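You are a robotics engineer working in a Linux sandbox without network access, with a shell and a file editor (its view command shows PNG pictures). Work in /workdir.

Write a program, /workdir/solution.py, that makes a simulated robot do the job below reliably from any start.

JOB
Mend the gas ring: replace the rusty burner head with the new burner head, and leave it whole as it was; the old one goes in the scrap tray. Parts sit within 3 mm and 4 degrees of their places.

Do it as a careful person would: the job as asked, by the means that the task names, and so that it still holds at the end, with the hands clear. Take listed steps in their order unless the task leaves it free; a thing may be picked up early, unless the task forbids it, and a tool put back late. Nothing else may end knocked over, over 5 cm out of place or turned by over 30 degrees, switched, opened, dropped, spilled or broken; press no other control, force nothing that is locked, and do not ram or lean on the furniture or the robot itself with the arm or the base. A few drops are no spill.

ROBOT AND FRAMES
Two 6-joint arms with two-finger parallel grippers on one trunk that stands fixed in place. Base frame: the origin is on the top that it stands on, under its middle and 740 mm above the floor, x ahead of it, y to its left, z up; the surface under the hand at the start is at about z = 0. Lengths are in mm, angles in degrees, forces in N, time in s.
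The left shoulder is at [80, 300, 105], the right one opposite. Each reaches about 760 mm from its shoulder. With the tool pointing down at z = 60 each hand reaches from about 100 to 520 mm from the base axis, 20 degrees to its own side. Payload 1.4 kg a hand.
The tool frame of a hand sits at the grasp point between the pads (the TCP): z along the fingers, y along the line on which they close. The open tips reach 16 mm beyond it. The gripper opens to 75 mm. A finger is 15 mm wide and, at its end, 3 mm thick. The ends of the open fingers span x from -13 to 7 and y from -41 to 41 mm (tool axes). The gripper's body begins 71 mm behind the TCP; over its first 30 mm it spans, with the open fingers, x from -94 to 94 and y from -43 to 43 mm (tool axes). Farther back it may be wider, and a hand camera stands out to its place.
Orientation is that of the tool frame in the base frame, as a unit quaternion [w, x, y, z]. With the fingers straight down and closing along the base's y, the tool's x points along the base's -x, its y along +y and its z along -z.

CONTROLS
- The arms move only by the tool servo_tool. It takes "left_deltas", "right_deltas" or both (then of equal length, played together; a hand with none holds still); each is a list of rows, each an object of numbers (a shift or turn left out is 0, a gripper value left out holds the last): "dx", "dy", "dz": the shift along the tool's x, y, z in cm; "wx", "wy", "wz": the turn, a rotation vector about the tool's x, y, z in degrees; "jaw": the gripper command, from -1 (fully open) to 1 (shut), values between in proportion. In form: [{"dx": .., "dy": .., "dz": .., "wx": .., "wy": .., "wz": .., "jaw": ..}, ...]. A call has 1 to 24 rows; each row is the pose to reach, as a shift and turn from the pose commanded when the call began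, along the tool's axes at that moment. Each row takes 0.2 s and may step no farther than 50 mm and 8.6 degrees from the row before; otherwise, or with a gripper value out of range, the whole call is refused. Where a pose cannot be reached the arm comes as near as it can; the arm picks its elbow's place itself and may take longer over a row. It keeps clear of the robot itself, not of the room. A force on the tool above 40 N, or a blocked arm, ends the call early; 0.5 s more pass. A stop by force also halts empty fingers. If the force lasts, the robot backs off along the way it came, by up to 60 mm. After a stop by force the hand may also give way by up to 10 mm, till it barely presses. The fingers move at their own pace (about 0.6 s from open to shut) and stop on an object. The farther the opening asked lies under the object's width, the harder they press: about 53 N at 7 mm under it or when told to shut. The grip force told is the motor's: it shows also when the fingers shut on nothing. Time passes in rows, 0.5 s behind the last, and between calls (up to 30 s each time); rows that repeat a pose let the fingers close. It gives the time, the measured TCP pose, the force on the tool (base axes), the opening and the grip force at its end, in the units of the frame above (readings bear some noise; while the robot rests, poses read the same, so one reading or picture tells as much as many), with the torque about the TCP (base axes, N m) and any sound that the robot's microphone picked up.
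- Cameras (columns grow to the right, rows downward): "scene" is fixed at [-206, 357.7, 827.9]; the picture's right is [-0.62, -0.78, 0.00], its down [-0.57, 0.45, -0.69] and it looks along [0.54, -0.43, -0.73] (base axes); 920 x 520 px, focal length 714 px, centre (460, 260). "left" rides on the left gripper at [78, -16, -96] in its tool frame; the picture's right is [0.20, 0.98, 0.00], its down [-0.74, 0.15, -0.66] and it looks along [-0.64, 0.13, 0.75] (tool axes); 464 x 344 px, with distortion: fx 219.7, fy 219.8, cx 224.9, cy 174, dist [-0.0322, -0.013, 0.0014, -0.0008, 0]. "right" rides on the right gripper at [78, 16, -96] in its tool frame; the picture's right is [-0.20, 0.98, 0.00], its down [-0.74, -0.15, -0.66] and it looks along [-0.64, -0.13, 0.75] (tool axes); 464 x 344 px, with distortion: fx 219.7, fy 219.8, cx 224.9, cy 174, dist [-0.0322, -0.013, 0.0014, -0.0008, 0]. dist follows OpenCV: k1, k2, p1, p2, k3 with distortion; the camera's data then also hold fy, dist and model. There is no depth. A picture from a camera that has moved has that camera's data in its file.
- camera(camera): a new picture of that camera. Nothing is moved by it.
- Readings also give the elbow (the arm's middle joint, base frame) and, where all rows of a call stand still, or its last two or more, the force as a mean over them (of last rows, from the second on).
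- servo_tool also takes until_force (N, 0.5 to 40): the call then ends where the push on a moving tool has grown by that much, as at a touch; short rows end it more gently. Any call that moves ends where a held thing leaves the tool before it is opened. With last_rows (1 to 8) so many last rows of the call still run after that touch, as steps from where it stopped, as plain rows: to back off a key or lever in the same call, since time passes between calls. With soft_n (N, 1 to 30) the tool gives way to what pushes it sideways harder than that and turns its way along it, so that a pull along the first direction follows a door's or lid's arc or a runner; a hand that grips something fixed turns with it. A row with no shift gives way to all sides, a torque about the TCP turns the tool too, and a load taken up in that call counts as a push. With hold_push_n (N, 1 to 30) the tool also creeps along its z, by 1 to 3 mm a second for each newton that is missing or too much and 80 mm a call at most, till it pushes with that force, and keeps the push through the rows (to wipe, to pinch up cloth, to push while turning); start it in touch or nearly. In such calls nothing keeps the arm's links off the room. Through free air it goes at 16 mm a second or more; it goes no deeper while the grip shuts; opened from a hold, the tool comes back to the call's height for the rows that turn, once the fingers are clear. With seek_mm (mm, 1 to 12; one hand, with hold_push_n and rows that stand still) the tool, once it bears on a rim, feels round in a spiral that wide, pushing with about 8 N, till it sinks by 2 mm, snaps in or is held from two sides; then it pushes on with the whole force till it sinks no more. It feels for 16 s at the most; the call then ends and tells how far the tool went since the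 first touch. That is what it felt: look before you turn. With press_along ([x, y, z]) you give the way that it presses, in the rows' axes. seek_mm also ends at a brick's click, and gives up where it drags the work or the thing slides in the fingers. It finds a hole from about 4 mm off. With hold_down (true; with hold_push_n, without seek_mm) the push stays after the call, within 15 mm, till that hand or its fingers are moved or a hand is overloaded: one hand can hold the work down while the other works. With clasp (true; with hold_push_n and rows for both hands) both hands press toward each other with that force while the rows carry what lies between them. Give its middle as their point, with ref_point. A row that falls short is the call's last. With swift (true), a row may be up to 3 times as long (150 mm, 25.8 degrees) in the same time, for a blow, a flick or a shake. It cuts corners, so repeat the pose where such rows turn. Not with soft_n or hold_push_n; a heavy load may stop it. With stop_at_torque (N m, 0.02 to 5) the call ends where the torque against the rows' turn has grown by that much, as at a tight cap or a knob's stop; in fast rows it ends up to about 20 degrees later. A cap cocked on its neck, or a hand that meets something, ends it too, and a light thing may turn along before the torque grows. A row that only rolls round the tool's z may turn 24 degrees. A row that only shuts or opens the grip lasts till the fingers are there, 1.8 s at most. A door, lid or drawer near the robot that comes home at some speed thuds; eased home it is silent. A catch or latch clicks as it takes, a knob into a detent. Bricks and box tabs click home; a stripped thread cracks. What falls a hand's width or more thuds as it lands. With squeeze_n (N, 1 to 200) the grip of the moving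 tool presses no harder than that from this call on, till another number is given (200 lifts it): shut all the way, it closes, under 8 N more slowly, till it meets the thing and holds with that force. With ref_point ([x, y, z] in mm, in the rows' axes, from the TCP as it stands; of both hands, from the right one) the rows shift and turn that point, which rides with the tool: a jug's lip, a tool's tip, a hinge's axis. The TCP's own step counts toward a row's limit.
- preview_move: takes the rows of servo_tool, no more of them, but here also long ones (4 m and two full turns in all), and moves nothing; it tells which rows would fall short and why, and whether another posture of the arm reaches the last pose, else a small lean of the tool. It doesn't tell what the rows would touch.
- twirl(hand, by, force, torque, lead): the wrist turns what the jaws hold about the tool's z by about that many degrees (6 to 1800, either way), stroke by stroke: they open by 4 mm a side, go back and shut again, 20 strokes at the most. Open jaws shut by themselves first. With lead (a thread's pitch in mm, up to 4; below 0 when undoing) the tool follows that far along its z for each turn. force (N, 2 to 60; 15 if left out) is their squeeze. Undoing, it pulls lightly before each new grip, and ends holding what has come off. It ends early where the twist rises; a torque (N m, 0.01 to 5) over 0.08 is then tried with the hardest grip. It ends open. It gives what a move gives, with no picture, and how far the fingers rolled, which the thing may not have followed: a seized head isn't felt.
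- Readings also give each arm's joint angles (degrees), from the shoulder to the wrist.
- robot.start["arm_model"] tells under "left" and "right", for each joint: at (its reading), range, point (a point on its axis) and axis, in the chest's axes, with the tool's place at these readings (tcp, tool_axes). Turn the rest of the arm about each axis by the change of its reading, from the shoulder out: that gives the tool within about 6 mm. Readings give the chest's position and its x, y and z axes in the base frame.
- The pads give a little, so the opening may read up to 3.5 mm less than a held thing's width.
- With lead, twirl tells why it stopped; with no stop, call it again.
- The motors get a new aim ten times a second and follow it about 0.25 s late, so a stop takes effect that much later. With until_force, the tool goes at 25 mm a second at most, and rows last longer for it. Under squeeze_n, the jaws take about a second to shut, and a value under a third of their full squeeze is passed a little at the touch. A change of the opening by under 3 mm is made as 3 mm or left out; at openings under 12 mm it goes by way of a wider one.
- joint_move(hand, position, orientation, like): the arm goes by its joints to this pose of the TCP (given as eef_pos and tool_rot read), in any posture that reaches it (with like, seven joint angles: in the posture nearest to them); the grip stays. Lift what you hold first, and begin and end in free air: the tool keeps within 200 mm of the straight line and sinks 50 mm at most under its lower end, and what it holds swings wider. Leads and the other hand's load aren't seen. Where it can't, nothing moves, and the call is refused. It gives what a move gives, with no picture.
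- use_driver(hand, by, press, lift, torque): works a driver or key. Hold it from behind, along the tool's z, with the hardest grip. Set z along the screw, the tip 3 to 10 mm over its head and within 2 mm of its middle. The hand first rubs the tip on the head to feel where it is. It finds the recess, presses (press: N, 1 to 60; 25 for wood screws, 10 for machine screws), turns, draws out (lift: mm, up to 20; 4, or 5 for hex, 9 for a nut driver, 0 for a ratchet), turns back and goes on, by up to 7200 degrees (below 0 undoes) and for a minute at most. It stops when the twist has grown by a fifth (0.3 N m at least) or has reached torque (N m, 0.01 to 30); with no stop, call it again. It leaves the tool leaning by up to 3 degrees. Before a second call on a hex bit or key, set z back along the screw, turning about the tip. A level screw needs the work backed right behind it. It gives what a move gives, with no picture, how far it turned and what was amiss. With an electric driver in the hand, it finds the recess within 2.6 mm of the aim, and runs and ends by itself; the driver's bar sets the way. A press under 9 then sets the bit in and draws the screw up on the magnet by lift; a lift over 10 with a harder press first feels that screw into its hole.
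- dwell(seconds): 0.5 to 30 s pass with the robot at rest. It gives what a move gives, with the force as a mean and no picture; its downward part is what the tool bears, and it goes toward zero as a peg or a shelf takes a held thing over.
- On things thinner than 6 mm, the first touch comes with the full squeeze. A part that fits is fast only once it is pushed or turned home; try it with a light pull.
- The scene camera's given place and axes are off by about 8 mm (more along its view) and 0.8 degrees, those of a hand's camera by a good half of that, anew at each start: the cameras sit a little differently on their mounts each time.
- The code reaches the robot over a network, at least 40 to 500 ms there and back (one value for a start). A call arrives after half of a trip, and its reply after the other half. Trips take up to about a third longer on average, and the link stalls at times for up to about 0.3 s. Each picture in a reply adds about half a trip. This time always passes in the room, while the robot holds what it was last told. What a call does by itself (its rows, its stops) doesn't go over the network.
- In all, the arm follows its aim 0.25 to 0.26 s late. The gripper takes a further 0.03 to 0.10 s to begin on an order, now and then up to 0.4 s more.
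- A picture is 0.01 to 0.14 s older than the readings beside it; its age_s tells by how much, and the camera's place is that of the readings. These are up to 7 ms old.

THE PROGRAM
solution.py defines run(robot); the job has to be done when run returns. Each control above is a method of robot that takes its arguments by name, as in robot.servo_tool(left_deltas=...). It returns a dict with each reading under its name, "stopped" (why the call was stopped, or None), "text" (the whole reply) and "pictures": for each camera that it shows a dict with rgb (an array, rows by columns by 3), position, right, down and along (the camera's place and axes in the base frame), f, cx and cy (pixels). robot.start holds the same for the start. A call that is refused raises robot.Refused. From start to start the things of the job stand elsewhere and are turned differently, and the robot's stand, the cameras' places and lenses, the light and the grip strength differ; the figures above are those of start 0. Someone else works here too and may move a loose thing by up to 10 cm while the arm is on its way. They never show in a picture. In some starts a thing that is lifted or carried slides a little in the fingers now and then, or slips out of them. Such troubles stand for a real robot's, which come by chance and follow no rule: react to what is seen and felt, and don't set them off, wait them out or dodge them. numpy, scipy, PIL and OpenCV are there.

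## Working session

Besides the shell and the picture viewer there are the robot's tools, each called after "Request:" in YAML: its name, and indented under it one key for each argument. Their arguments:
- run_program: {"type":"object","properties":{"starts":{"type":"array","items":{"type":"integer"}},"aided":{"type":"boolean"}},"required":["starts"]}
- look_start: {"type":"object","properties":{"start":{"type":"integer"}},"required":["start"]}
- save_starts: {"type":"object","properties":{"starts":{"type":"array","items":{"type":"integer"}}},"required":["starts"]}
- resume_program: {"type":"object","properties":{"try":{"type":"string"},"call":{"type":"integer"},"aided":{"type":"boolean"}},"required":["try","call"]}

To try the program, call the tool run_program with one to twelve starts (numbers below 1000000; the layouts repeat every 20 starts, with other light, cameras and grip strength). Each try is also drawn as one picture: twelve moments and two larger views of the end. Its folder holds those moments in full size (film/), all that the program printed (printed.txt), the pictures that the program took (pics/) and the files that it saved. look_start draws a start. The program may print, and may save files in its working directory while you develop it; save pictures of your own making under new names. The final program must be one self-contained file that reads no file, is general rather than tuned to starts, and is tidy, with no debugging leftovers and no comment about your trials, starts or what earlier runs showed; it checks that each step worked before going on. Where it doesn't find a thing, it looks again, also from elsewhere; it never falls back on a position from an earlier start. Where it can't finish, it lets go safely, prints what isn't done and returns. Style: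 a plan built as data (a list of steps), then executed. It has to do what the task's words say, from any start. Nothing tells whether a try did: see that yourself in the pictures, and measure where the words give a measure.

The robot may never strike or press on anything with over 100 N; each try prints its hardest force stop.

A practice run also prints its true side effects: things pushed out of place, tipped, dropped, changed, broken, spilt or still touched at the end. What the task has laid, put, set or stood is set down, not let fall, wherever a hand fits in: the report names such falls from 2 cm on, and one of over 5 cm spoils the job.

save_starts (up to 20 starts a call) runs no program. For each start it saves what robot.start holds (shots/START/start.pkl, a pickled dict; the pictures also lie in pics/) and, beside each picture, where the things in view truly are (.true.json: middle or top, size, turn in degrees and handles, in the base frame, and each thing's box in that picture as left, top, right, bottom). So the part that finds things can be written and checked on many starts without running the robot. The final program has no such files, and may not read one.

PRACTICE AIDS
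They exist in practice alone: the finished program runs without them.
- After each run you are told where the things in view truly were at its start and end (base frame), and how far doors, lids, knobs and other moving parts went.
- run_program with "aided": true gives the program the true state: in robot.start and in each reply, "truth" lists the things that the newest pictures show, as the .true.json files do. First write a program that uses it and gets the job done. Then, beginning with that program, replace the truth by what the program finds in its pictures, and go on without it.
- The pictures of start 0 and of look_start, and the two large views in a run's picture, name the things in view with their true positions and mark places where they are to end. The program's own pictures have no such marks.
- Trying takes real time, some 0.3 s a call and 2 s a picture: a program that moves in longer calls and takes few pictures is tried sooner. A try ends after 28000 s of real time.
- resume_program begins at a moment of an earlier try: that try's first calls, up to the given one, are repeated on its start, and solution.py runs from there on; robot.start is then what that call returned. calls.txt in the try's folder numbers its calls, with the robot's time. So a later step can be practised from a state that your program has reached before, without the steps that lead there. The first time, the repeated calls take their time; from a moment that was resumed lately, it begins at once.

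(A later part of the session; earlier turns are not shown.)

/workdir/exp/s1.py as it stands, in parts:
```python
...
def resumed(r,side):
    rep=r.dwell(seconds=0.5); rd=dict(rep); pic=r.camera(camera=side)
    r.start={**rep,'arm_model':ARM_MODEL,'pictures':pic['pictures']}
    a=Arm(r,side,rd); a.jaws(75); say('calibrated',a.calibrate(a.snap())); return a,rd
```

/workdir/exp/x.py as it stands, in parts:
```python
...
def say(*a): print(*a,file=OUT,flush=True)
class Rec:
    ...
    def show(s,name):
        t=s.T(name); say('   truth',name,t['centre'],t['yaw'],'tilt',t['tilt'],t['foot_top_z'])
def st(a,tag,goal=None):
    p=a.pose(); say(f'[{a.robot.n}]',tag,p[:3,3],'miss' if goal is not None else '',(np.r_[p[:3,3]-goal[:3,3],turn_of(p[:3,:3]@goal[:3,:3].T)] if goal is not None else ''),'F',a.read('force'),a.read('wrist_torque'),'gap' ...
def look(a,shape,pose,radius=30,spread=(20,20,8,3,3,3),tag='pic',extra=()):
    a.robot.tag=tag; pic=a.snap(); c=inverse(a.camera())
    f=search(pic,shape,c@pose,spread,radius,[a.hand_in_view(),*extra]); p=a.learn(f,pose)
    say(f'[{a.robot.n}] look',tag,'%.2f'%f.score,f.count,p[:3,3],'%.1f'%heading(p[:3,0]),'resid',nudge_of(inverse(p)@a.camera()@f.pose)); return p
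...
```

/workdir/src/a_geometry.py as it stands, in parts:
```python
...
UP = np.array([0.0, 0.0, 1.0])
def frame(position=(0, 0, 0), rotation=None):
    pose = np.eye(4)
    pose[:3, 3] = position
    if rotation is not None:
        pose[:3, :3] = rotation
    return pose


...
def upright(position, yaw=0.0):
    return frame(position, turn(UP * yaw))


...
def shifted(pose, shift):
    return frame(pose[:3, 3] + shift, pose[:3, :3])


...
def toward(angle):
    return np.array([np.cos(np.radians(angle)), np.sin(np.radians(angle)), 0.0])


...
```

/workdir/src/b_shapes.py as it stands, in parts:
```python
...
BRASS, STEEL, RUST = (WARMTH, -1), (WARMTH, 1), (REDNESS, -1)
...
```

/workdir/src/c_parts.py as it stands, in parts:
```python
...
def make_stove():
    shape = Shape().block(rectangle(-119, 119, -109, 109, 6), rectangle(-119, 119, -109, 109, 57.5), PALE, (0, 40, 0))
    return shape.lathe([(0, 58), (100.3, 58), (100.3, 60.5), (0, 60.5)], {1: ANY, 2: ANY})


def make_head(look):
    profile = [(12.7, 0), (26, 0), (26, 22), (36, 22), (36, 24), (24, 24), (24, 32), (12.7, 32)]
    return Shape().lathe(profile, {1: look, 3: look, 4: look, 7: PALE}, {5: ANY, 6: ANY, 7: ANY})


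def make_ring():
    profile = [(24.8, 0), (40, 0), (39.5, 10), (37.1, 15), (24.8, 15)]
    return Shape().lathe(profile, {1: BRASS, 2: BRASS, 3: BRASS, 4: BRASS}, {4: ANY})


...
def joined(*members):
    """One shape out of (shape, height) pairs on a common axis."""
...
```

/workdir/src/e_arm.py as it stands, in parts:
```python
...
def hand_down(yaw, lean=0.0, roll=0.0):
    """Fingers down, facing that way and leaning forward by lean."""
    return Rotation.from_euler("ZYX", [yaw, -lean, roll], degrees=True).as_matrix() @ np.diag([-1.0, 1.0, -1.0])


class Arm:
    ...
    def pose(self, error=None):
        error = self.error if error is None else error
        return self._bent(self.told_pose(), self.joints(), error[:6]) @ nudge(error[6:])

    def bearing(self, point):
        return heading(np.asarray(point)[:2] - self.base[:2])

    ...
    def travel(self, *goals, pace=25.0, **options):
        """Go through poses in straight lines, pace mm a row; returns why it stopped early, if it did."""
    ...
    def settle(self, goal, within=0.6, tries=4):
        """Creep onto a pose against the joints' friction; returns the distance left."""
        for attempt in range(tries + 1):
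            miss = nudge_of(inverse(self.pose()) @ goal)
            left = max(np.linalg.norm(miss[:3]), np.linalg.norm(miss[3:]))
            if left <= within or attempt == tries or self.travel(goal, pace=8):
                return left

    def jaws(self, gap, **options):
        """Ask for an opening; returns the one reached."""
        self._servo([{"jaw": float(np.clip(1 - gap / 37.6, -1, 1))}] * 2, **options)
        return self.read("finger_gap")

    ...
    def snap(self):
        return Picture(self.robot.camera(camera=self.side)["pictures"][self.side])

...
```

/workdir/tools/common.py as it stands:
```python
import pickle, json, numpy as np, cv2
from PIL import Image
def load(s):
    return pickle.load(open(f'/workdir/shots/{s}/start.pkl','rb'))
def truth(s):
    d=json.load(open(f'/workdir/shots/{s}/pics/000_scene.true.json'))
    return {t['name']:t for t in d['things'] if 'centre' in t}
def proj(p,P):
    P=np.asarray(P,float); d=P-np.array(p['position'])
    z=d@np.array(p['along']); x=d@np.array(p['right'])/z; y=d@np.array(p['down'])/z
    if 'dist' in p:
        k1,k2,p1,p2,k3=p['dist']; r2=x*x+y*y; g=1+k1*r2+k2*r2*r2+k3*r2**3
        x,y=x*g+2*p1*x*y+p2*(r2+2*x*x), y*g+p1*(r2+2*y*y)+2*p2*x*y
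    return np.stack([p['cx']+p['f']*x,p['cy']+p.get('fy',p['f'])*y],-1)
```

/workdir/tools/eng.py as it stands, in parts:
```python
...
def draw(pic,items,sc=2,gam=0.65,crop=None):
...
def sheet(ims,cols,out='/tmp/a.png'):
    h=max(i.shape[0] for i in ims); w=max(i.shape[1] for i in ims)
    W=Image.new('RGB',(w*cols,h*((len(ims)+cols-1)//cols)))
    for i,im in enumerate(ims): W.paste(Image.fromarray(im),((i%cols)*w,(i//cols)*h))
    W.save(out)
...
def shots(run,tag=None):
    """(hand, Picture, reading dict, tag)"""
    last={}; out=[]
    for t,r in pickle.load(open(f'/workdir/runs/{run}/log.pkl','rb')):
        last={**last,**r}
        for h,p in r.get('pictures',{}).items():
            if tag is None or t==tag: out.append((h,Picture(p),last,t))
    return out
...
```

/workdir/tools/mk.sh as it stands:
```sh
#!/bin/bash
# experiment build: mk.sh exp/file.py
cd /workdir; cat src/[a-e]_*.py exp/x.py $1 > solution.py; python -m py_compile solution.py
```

```bash
cd /workdir; cat exp/s1.py > exp/e3.py; cat >> exp/e3.py <<'E'
def main(r):
    a,rd=resumed(r,'left')
    S=upright([326,66,0],-60); whole=joined((make_stove(),0),(make_ring(),86))
    S=look(a,whole,S,30,(20,20,20,6,6,6),tag='nocap'); c=S[:3,3]; b=a.bearing(c)
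    def take(off,z,gap0,whole,tag):
        nonlocal S
        a.jaws(gap0)
        for h in (20,10):
            G=frame(S[:3,3]+off*toward(b+90)+UP*z,hand_down(b))@frame([0,0,-16])
            a.settle(shifted(G,UP*h),tries=2); S=look(a,whole,S,6,tag=tag)
        G=frame(S[:3,3]+off*toward(b+90)+UP*z,hand_down(b))@frame([0,0,-16])
        a.travel(G,pace=4); a.settle(G,tries=2); a.jaws(0); st(a,'shut',G); return G
    def offsets(G,name,lift,offs):
        for d in offs:
            H=shifted(G,d*toward(b)); a.travel(shifted(a.pose(),UP*lift),pace=6); a.settle(shifted(H,UP*lift),0.4,3); r.show(name); r.tag='hover'; a.snap()
            a.travel(shifted(H,-UP*3),pace=3); st(a,'offset %g'%d,H); a.snap(); r.show(name)
    G=take(32,95.3,28,whole,'nocap'); offsets(G,'flame ring',14,(2,3,4.5))
    a.travel(shifted(a.pose(),UP*25)); spot=np.array([400,235,0.]); b2=a.bearing(spot); G2=frame(spot+32*toward(b2+90)+UP*25.3,hand_down(b2))
    a.travel(shifted(G2,UP*110),shifted(G2,UP*10)); r.tag='ringheld'; a.snap(); say(a.travel(shifted(G2,-UP*12),until_force=5)); st(a,'touch',G2); a.snap(); r.show('flame ring'); a.jaws(28); st(a,'open',G2)
    a.travel(shifted(G2,UP*20)); a.jaws(75); r.tag='ring'
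    for du,z,lean in ((0,60,0),(-40,50,0),(-70,30,10),(-95,22,25),(-20,110,0)):
        a.travel(frame(spot+du*toward(b2)+UP*z,hand_down(b2,lean))); a.snap()
    r.show('flame ring')
    whole=joined((make_stove(),0),(make_head(RUST),62))
    a.travel(shifted(a.pose(),UP*30),frame(c-40*toward(b)+140*UP,hand_down(b,3))); S=look(a,whole,S,12,tag='rusty')
    G=take(0,87,62,whole,'rusty'); offsets(G,'rusty burner head',24,(2,3,4.5))
    a.travel(shifted(a.pose(),UP*35)); spot=np.array([290,250,0.]); b2=a.bearing(spot); G2=frame(spot+UP*41,hand_down(b2))
    a.travel(shifted(G2,UP*95),shifted(G2,UP*10)); r.tag='headheld'; a.snap(); say(a.travel(shifted(G2,-UP*12),until_force=5)); st(a,'touch',G2); a.snap(); r.show('rusty burner head'); a.jaws(75); st(a,'open',G2)
    a.travel(shifted(G2,UP*20)); r.tag='head'
    for du,z,lean in ((0,70,0),(-40,60,0),(-60,60,15),(-20,135,0)):
        a.travel(frame(spot+du*toward(b2)+UP*z,hand_down(b2,lean))); a.snap()
    for du,z,lean in ((-40,140,3),(0,125,0),(-30,100,0),(-70,100,15),(0,100,0),(0,150,10)):
        a.travel(frame(c+du*toward(b)+z*UP,hand_down(b,lean))); S=look(a,make_stove(),S,12,tag='bare')
E
tools/mk.sh exp/e3.py
```

```text
(no output)
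```

Request:
resume_program:
  try: "004_start1"
  call: 74
  aided: true

```text
start 1: the program ran to its end; ended at 173 s after 114 calls; force stops 1, the hardest at 40 N; side effects: none; picture: runs/006_start1/film.png
truly, at the start (base frame, mm): gas ring middle [336.0, 72.0, 39.0], turned -60.0 degrees; new burner head middle [267.0, -199.0, 17.0], turned 33.0 degrees; flame ring middle [326.0, 66.0, 94.0], turned -60.0 degrees; burner cap middle [326.0, 66.0, 99.0], turned -60.0 degrees; pan support middle [326.0, 66.0, 93.0], turned -60.0 degrees; rusty burner head middle [326.0, 66.0, 79.0], turned -60.0 degrees; scrap tray top [450.0, -299.0, 4.0], turned -117.0 degrees; scrap tray middle [450.0, -299.0, 16.0], turned -117.0 degrees; leaflet middle [632.0, 132.0, 133.0], turned -88.0 degrees; gas ring knob middle [254.0, -45.0, 34.0], turned to 0.0 degrees (shut 0.0, open 90.0)
truly, at the end (base frame, mm): gas ring middle [309.0, 76.0, 39.0], turned -48.0 degrees; new burner head middle [267.0, -199.0, 17.0], turned 33.0 degrees; flame ring middle [405.0, 239.0, 8.0], turned -28.0 degrees; burner cap middle [213.0, 195.0, 11.0], turned 143.0 degrees; pan support middle [305.0, 392.0, 31.0], turned 2.0 degrees; rusty burner head middle [282.0, 286.0, 20.0], turned -14.0 degrees; scrap tray top [450.0, -299.0, 4.0], turned -117.0 degrees; scrap tray middle [450.0, -299.0, 16.0], turned -117.0 degrees; gas ring knob middle [251.0, -55.0, 34.0], turned to 0.0 degrees (shut 0.0, open 90.0); leaflet middle [632.0, 132.0, 133.0], turned -88.0 degrees
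truly, parts that move: gas ring knob turns from 0 (shut) to 90 (open) degrees: 0 at the start, 0 to 0 on the way, 0 at the end
```

```bash
cd /workdir; cat runs/006_start1/log.txt | cut -c1-190 | sed 's/resid.*//'
```

```text
calibrated True
[5] look nocap 0.84 351 [322.2  61.9   0. ] -62.0 
[9] look nocap 0.84 307 [321.4  64.5   0. ] -61.8 
[12] look nocap 0.82 301 [320.7  64.1   0. ] -61.9 
[15] shut [342.2  87.3 111.5] miss [-0.1 -0.5  0.2 -0.2 -0.  -0.2] F [0.4, 1.3, -1.4] [0.03, -0.03, 0.01] gap 15.1 57.9 None
   truth flame ring [327.0, 65.0, 108.0] -60.0 tilt 0 [100.0, 115.0]
[21] offset 2 [343.6  86.3 111.5] miss [-0.1 -0.2  0.2  0.2  0.2  0.1] F [0.9, 0.4, 2.0] [-0.04, -0.05, 0.0] gap 15.1 58.0 None
   truth flame ring [326.0, 65.0, 94.0] -60.0 tilt 0 [86.0, 102.0]
   truth flame ring [328.0, 65.0, 105.0] -60.0 tilt 0 [97.0, 113.0]
[28] offset 3 [344.2  86.7 111.7] miss [-0.3  0.9  0.4  0.2  0.4 -0. ] F [-0.1, -1.2, 1.2] [-0.02, -0.06, 0.03] gap 14.9 58.3 None
   truth flame ring [327.0, 65.0, 94.0] -60.0 tilt 0 [86.0, 102.0]
   truth flame ring [330.0, 63.0, 107.0] -60.0 tilt 0 [100.0, 115.0]
[35] offset 4.5 [344.3  86.5 111.5] miss [-1.3  1.7  0.2  0.1  0.3  0.2] F [1.1, -0.7, 1.6] [0.04, -0.09, 0.0] gap 14.9 58.0 None
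   truth flame ring [327.0, 65.0, 94.0] -60.0 tilt 0 [86.0, 102.0]
stopped in row 1 (left hand): the force on the tool changed by as much as was asked; the commanded pose now lies on the row's line, as far along as the tool got
[40] touch [405.5 266.6  24.1] miss [-0.5  0.2 -1.2  0.3 -0.  -0.1] F [-0.2, -0.1, -1.2] [0.08, -0.01, 0.01] gap 14.9 57.8 stopped in row 1 (left hand): the force on the tool changed by as m
   truth flame ring [405.0, 239.0, 8.0] -28.0 tilt 1 [0.0, 16.0]
[42] open [405.5 266.2  23.9] miss [-0.5 -0.2 -1.4  0.3 -0.  -0.1] F [-0.2, -0.4, 0.4] [-0.01, -0.02, -0.01] gap 27.9 0.0 None
   truth flame ring [405.0, 239.0, 8.0] -28.0 tilt 0 [0.0, 15.0]
[56] look rusty 0.23 437 [303.2  59.2   0. ] -61.2 
[60] look rusty 0.78 345 [297.8  62.5   0. ] -53.8 
[63] look rusty 0.81 341 [296.8  62.    0. ] -53.6 
[67] shut [297.   62.  103.7] miss [ 0.3  0.   0.7  0.  -0.  -0. ] F [-0.7, 0.1, 0.7] [0.03, -0.05, -0.02] gap 46.4 58.3 None
   truth rusty burner head [302.0, 65.0, 102.0] -49.0 tilt 0 [85.0, 119.0]
[73] offset 2 [296.8  61.1 103.8] miss [-1.4  0.5  0.8  0.2  0.2 -0.1] F [0.4, -1.6, -0.1] [0.07, 0.05, 0.0] gap 46.4 57.7 None
   truth rusty burner head [300.0, 68.0, 79.0] -49.0 tilt 0 [62.0, 95.0]
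   truth rusty burner head [302.0, 65.0, 102.0] -49.0 tilt 0 [85.0, 118.0]
[79] offset 3 [297.8  61.7 103.6] miss [-1.2  1.7  0.6  0.5  0.6 -0.1] F [1.5, -0.9, 1.1] [0.06, -0.09, 0.01] gap 46.2 58.1 None
   truth rusty burner head [300.0, 68.0, 79.0] -49.0 tilt 0 [62.0, 95.0]
   truth rusty burner head [303.0, 65.0, 100.0] -49.0 tilt 1 [83.0, 117.0]
[86] offset 4.5 [302.1  55.6 116.9] miss [ 2.  -3.3 13.9 -2.  -1.6  0.1] F [2.6, -2.0, 6.5] [0.13, 0.03, 0.03] gap 46.2 55.6 None
   truth rusty burner head [304.0, 63.0, 92.0] -51.0 tilt 9 [70.0, 114.0]
stopped in row 1 (left hand): the force on the tool changed by as much as was asked; the commanded pose now lies on the row's line, as far along as the tool got
[91] touch [285.  252.4  80.7] miss [-5.   2.4 39.7  0.1  0.2 -0. ] F [0.1, 0.7, -2.2] [0.0, 0.04, 0.04] gap 46.0 56.1 stopped in row 1 (left hand): the force on the tool changed by as much 
   truth rusty burner head [286.0, 256.0, 57.0] -22.0 tilt 3 [38.0, 76.0]
[93] open [287.9 251.1  79.7] miss [-2.1  1.1 38.7  0.3  0.4 -0. ] F [0.3, 0.1, -0.2] [-0.02, 0.03, 0.0] gap 75.0 0.0 None
[104] look bare 0.83 192 [295.8  61.8   0. ] -53.7 
[106] look bare 0.79 166 [295.8  64.7   0. ] -53.6 
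[108] look bare 0.80 172 [295.9  62.2   0. ] -53.4 
[110] look bare 0.85 203 [295.6  61.1   0. ] -51.0 
[112] look bare 0.77 156 [292.7  63.8   0. ] -51.4 
[114] look bare 0.78 168 [295.5  64.2   0. ] -51.4 
```

```bash
cd /workdir/tools; python - <<'E'
from eng import *
log=pickle.load(open('/workdir/runs/006_start1/log.pkl','rb'))
for i,(t,r) in enumerate(log):
    tr=[x for x in r.get('truth',[]) if x['name']=='gas ring']
    if r.get('stopped') or 44<i<57 and t=='servo_tool': print(i,t,r.get('left_eef_pos'),r.get('left_force'),tr and tr[0]['centre'],(r.get('stopped') or '')[:150])
ims=[]
for tag,ks in (('ring',(0,1,2,3)),('head',(0,1,2,3)),('bare',(0,2,3,4)),('rusty',(1,2)),('hover',(0,3))):
    v=shots('006_start1',tag); ims+=[draw(v[k][1],[],2,0.6,(110,20,340,200)) for k in ks]
sheet(ims,4)
E
```

```text
40 servo_tool [409.8, 269.6, 26.4] [-0.2, -0.1, -1.2] [336.0, 72.0, 39.0] stopped in row 1 (left hand): the force on the tool changed by as much as was asked; the commanded pose now lies on the row's line, as far along as th
45 servo_tool [403.4, 238.4, 60.0] [-1.1, 0.6, -0.3] [336.0, 72.0, 39.0] 
47 servo_tool [386.7, 241.2, 59.6] [3.7, -0.7, 1.7] [336.0, 72.0, 39.0] 
49 servo_tool [383.7, 241.3, 59.7] [9.3, -0.5, 6.3] [336.0, 72.0, 39.0] 
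51 servo_tool [330.7, 253.2, 60.2] [9.5, -2.4, 9.7] [310.0, 77.0, 39.0] 
53 servo_tool [327.5, 260.2, 47.6] [1.6, 3.5, -0.3] [310.0, 77.0, 39.0] 
55 servo_tool [285.3, 84.8, 151.6] [-1.5, 2.7, -0.8] [308.0, 76.0, 39.0] 
91 servo_tool [286.6, 256.5, 82.0] [0.1, 0.7, -2.2] [308.0, 76.0, 39.0] stopped in row 1 (left hand): the force on the tool changed by as much as was asked; the commanded pose now lies on the row's line, as far along as th
94 servo_tool [293.7, 254.5, 76.1] [-0.3, -0.3, 1.2] [309.0, 76.0, 39.0] stopped in row 1 (left hand): the force on the tool passed its limit at 40 N (the readings are from after the stop); the commanded pose is now the mea
```

View /tmp/a.png

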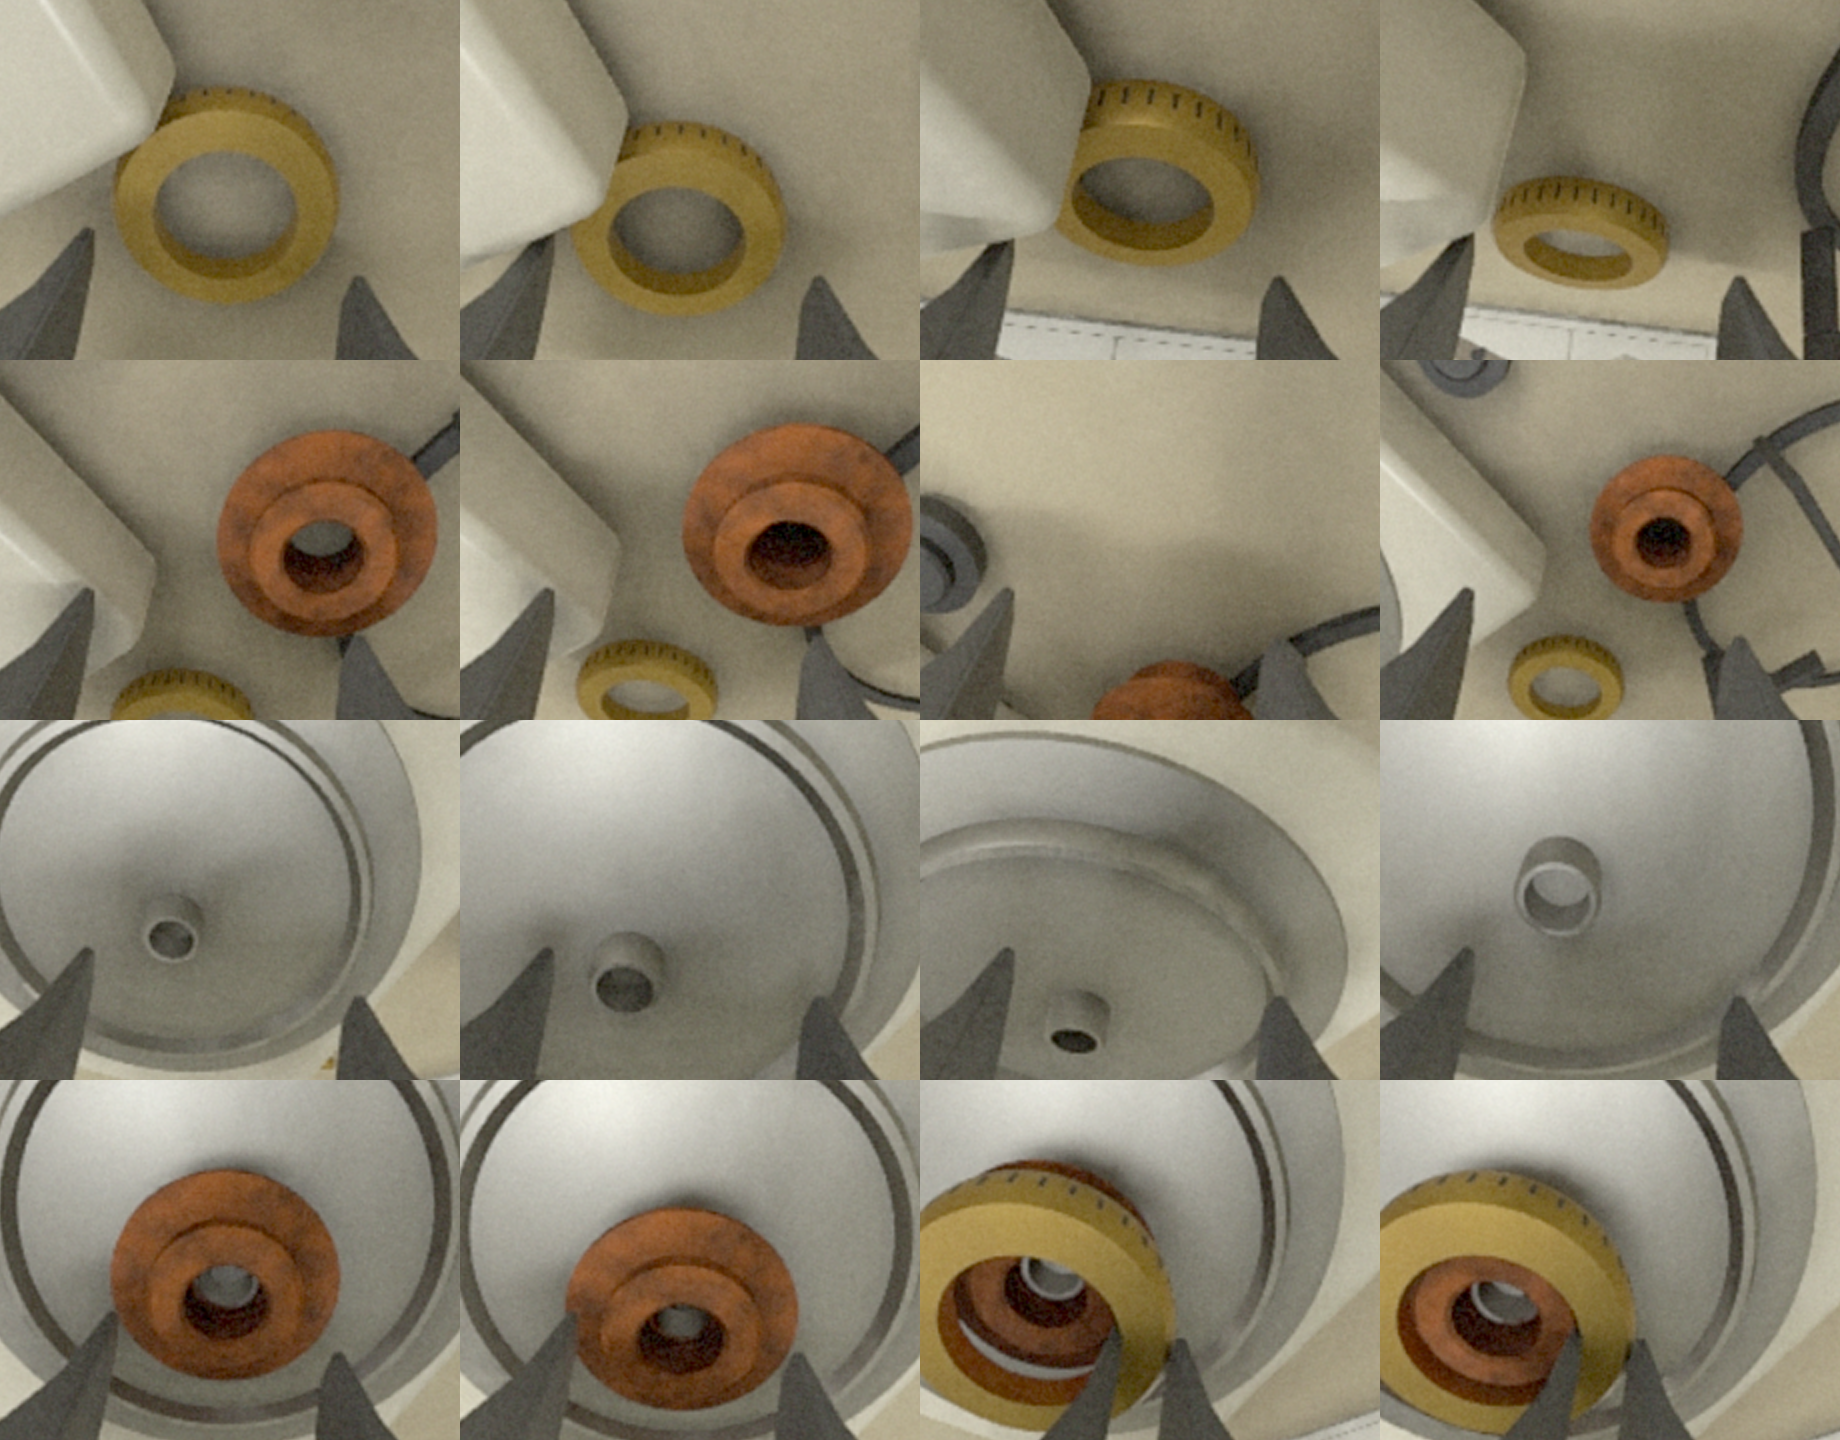

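```bash
cd /workdir && ls -la . src exp tools && cat src/a_geometry.py src/b_shapes.py src/c_parts.py
```

```text
.:
total 76
drwxr-xr-x 10 agent agent  4096 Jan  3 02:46 .
drwxr-xr-x 22 root  root   4096 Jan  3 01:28 ..
drwxr-xr-x  2 agent agent  4096 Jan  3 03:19 __pycache__
drwxr-xr-x  2 agent agent  4096 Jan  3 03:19 exp
drwxr-xr-x  2 agent agent  4096 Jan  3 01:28 pics
drwxr-xr-x  9 agent agent  4096 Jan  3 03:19 runs
drwxr-xr-x 22 agent agent  4096 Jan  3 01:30 shots
-rw-r--r--  1 agent agent 31981 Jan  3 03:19 solution.py
drwxr-xr-x  2 agent agent  4096 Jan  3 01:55 src
drwxr-xr-x  3 agent agent  4096 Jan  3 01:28 start0
drwxr-xr-x  2 agent agent  4096 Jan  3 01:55 tools

exp:
total 36
drwxr-xr-x  2 agent agent 4096 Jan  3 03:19 .
drwxr-xr-x 10 agent agent 4096 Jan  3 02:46 ..
-rw-r--r--  1 agent agent 2170 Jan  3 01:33 base.py
-rw-r--r--  1 agent agent 2802 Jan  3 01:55 e1.py
-rw-r--r--  1 agent agent 2851 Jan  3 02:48 e2.py
-rw-r--r--  1 agent agent 4208 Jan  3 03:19 e3.py
-rw-r--r--  1 agent agent 1642 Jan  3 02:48 s1.py
-rw-r--r--  1 agent agent 1602 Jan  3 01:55 x.py

src:
total 44
drwxr-xr-x  2 agent agent 4096 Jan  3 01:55 .
drwxr-xr-x 10 agent agent 4096 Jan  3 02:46 ..
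-rw-r--r--  1 agent agent 1841 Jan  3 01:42 a_geometry.py
-rw-r--r--  1 agent agent 4982 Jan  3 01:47 b_shapes.py
-rw-r--r--  1 agent agent 3053 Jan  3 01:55 c_parts.py
-rw-r--r--  1 agent agent 8674 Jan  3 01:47 d_fit.py
-rw-r--r--  1 agent agent 7621 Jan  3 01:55 e_arm.py

tools:
total 44
drwxr-xr-x  2 agent agent 4096 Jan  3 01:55 .
drwxr-xr-x 10 agent agent 4096 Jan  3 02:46 ..
-rw-r--r--  1 agent agent 2390 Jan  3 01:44 cal_fingers.py
-rw-r--r--  1 agent agent  971 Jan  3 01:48 cal_head.py
-rw-r--r--  1 agent agent 1361 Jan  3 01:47 cal_stove.py
-rw-r--r--  1 agent agent  674 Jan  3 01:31 common.py
-rw-r--r--  1 agent agent 3624 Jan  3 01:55 eng.py
-rw-r--r--  1 agent agent 1390 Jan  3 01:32 kin.py
-rwxr-xr-x  1 agent agent  142 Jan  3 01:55 mk.sh
-rw-r--r--  1 agent agent  515 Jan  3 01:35 mont.py
-rw-r--r--  1 agent agent 2379 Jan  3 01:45 pm.py
from dataclasses import dataclass

import cv2
import numpy as np
from scipy.optimize import least_squares
from scipy.spatial.transform import Rotation

# ---------------------------------------------------------------- geometry

UP = np.array([0.0, 0.0, 1.0])


def frame(position=(0, 0, 0), rotation=None):
    pose = np.eye(4)
    pose[:3, 3] = position
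    if rotation is not None:
        pose[:3, :3] = rotation
    return pose


def turn(vector):
    """Rotation matrix of a rotation vector in degrees."""
    return Rotation.from_rotvec(vector, degrees=True).as_matrix()


def turn_of(rotation):
    return Rotation.from_matrix(rotation).as_rotvec(degrees=True)


def upright(position, yaw=0.0):
    return frame(position, turn(UP * yaw))


def inverse(pose):
    return frame(-pose[:3, :3].T @ pose[:3, 3], pose[:3, :3].T)


def apply(pose, points):
    return np.asarray(points, float) @ pose[:3, :3].T + pose[:3, 3]


def nudge(step):
    """Pose of a six-vector: shift in mm, then turn in degrees."""
    return frame(step[:3], turn(step[3:]))


def nudge_of(pose):
    return np.r_[pose[:3, 3], turn_of(pose[:3, :3])]


def shifted(pose, shift):
    return frame(pose[:3, 3] + shift, pose[:3, :3])


def unit(vectors):
    vectors = np.asarray(vectors, float)
    return vectors / np.maximum(np.linalg.norm(vectors, axis=-1, keepdims=True), 1e-9)


def heading(vector):
    return float(np.degrees(np.arctan2(vector[1], vector[0])))


def toward(angle):
    return np.array([np.cos(np.radians(angle)), np.sin(np.radians(angle)), 0.0])


def wrap(angle, period=360.0):
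    return (angle + period / 2) % period - period / 2


def tilt_of(pose):
    return float(np.degrees(np.arccos(np.clip(pose[2, 2], -1, 1))))


def apart(a, b):
    """Horizontal distance of two points."""
    return float(np.hypot(a[0] - b[0], a[1] - b[1]))


# ---------------------------------------------------------------- shapes

# How an edge shows: (colour channel, sign of the step going outward; 0 for either sign).
BRIGHTNESS, WARMTH, REDNESS = range(3)
DARK, PALE, ANY = (BRIGHTNESS, 1), (BRIGHTNESS, -1), (BRIGHTNESS, 0)
BRASS, STEEL, RUST = (WARMTH, -1), (WARMTH, 1), (REDNESS, -1)


class Shape:
    """A rigid part: sample points on its edges, and the solids that hide what lies behind."""

    def __init__(self):
        self.edges = np.zeros((0, 16))
        self.lathes, self.blocks = [], []

    def _edge(self, points, tangents, face_a, face_b, look, outline):
        columns = [np.broadcast_to(v, points.shape) for v in (points, tangents, face_a, face_b)]
        tail = np.broadcast_to([*look, outline, len(self.edges)], (len(points), 4))
        self.edges = np.vstack([self.edges, np.hstack(columns + [tail])])

    def lathe(self, profile, outlines=None, creases=None):
        """Add a solid of revolution; its (r, z) corners run counter-clockwise.

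        Outlines count only where they bound the solid in the picture, creases only inside it.
        """
        profile = np.array(profile, float)
        low, high, reach = profile[:, 1].min(), profile[:, 1].max(), profile[:, 0].max()
        inside = np.zeros((int(4 * (high - low)) + 2, int(4 * reach) + 2), np.uint8)
        cv2.fillPoly(inside, [np.round(4 * (profile - [0, low])).astype(np.int32)], 1)
        self.lathes.append((inside.astype(bool), low, high, reach, DARK in (outlines or {}).values()))
        sides = unit(np.roll(profile, -1, 0) - profile)
        for outline, looks in ((1, outlines or {}), (0, creases or {})):
            for index, look in looks.items():
                radius, height = profile[index]
                count = 64 if radius < 30 else 96 if radius < 60 else 144
                angle = np.arange(count) * 2 * np.pi / count
                radial = np.c_[np.cos(angle), np.sin(angle), 0 * angle]
                faces = [radial * dz - UP * dr for dr, dz in (sides[index - 1], sides[index])]
                self._edge(radial * radius + UP * height, np.cross(UP, radial), *faces, look, outline)
        return self

    def block(self, first, second, look=None, counts=(0, 0, 0)):
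        """Add the convex solid between two quadrilaterals; counts: samples on each, and between."""
        corners = np.array([*first, *second], float)
        quads = [(0, 1, 2, 3), (4, 5, 6, 7)] + [(i, (i + 1) % 4, (i + 1) % 4 + 4, i + 4) for i in range(4)]
        middles = np.array([corners[list(q)].mean(0) for q in quads])
        normals = unit([np.cross(corners[c] - corners[a], corners[d] - corners[b]) for a, b, c, d in quads])
        normals *= np.sign(np.sum(normals * (middles - corners.mean(0)), 1))[:, None]
        self.blocks.append((normals, np.sum(normals * middles, 1), look == DARK))
        for i in range(4):
            j = (i + 1) % 4
            lines = ((i, j, 0, i + 2), (i + 4, j + 4, 1, i + 2), (i, i + 4, i + 2, (i - 1) % 4 + 2))
            for count, (a, b, face_a, face_b) in zip(counts, lines):
                if count:
                    along = corners[b] - corners[a]
                    points = corners[a] + np.outer((np.arange(count) + 0.5) / count, along)
                    self._edge(points, unit(along), normals[face_a], normals[face_b], look, 1)
        return self

    def blocks_rays(self, starts, rays, length, only_dark=False):
        """Which rays meet the part (or only its dark solids) within that length."""
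        hit = np.zeros(len(starts), bool)
        for normals, offsets, dark in self.blocks:
            if only_dark and not dark:
                continue
            room, rate = offsets - starts @ normals.T, rays @ normals.T
            when = room / np.where(np.abs(rate) < 1e-9, 1e-9, rate)
            enter = np.where(rate < 0, when, 0).max(1).clip(0)
            hit |= enter < np.minimum(np.where(rate >= 0, when, np.inf).min(1), length)
        for inside, low, high, reach, dark in self.lathes:
            if only_dark and not dark:
                continue
            rise = np.where(np.abs(rays[:, 2]) < 1e-3, 1e-3, rays[:, 2])
            ends = np.sort((np.array([low, high]) - starts[:, 2:]) / rise[:, None], 1)
            ends = np.clip(ends, 0, np.broadcast_to(length, len(starts))[:, None])
            steps = ends[:, :1] + (ends[:, 1:] - ends[:, :1]) * np.linspace(0.01, 0.99, 30)
            path = starts[:, None] + steps[..., None] * rays[:, None]
            row = np.round(4 * (path[..., 2] - low)).astype(int).clip(0, inside.shape[0] - 1)
            column = np.round(4 * np.hypot(path[..., 0], path[..., 1]).clip(0, reach + 1)).astype(int)
            met = inside[row, column.clip(0, inside.shape[1] - 1)] & (column < inside.shape[1])
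            hit |= met.any(1) & (ends[:, 1] > ends[:, 0])
        return hit


def rectangle(x0, x1, y0, y1, z):
    return np.array([[x0, y0, z], [x1, y0, z], [x1, y1, z], [x0, y1, z]], float)


# ---------------------------------------------------------------- the parts
# Each has its origin on its axis, at the height of its underside.

def make_support():
    shape = Shape().lathe([(80, 0), (90, 0), (90, 7), (80, 7)], {1: DARK, 2: DARK})
    for angle in (45, 135, 225, 315):
        spin = turn(UP * angle).T
        inner, outer = ([(r, -2.2, 49), (r, 2.2, 49), (r, 2.2, 62), (r, -2.2, 62)] @ spin for r in (31.4, 94.9))
        shape.block(inner, outer, DARK, (3, 3, 18))
        foot, top = (rectangle(83.8, 94.9, -2.2, 2.2, z) @ spin for z in (7, 49))
        shape.block(foot, top, DARK, (0, 0, 12))
    return shape


def make_stove():
    shape = Shape().block(rectangle(-119, 119, -109, 109, 6), rectangle(-119, 119, -109, 109, 57.5), PALE, (0, 40, 0))
    return shape.lathe([(0, 58), (100.3, 58), (100.3, 60.5), (0, 60.5)], {1: ANY, 2: ANY})


def make_head(look):
    profile = [(12.7, 0), (26, 0), (26, 22), (36, 22), (36, 24), (24, 24), (24, 32), (12.7, 32)]
    return Shape().lathe(profile, {1: look, 3: look, 4: look, 7: PALE}, {5: ANY, 6: ANY, 7: ANY})


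def make_ring():
    profile = [(24.8, 0), (40, 0), (39.5, 10), (37.1, 15), (24.8, 15)]
    return Shape().lathe(profile, {1: BRASS, 2: BRASS, 3: BRASS, 4: BRASS}, {4: ANY})


def make_cap():
    profile = [(0, 0), (11, 0), (11, 7), (19, 7), (19, 19), (0, 22)]
    return Shape().lathe(profile, {3: DARK, 4: DARK})


def make_fingers(gap):
    """The fingertips as the hand's camera sees them, in the tool's frame."""
    def section(side, z, thickness, back_z):
        front, back = (side * (gap / 2 - 0.28 + 0.048 * (16 - v)) for v in (z, back_z))
        x = -3.8 - 0.887 * (16 - back_z)
        return [(x, back, back_z), (6, front, z), (6, front + side * thickness, z), (x, back + side * thickness, back_z)]

    shape = Shape()
    for side in (-1, 1):
        knee = section(side, -10.7, 6.58, -10.7)
        shape.block(section(side, 16, 3.04, 14.5), knee, DARK, (3, 0, 10))
        shape.block(knee, section(side, -28.8, 13.2, -28.8), DARK, (0, 0, 18))
    return shape


def make_hand(gap):
    """A hull round the fingers and the gripper's body, for what they hide."""
    shape = Shape().block(rectangle(-60, 22, -90, 90, -62), rectangle(-60, 22, -90, 90, -100))
    for side in (-1, 1):
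        inner = side * (gap / 2 - 1.2)
        tip, knee, root = (rectangle(-5 - 0.887 * (16 - z), 7, inner, inner + side * thickness, z)
                           for z, thickness in ((17, 5), (-10, 10), (-66, 38)))
        shape.block(tip, knee).block(knee, root)
    return shape


def joined(*members):
    """One shape out of (shape, height) pairs on a common axis."""
    whole = Shape()
    for shape, height in members:
        whole.edges = np.vstack([whole.edges, shape.edges + np.eye(16)[2] * height])
        whole.blocks += [(normals, offsets + normals[:, 2] * height, dark) for normals, offsets, dark in shape.blocks]
        whole.lathes += [(inside, low + height, high + height, *rest) for inside, low, high, *rest in shape.lathes]
    return whole
```

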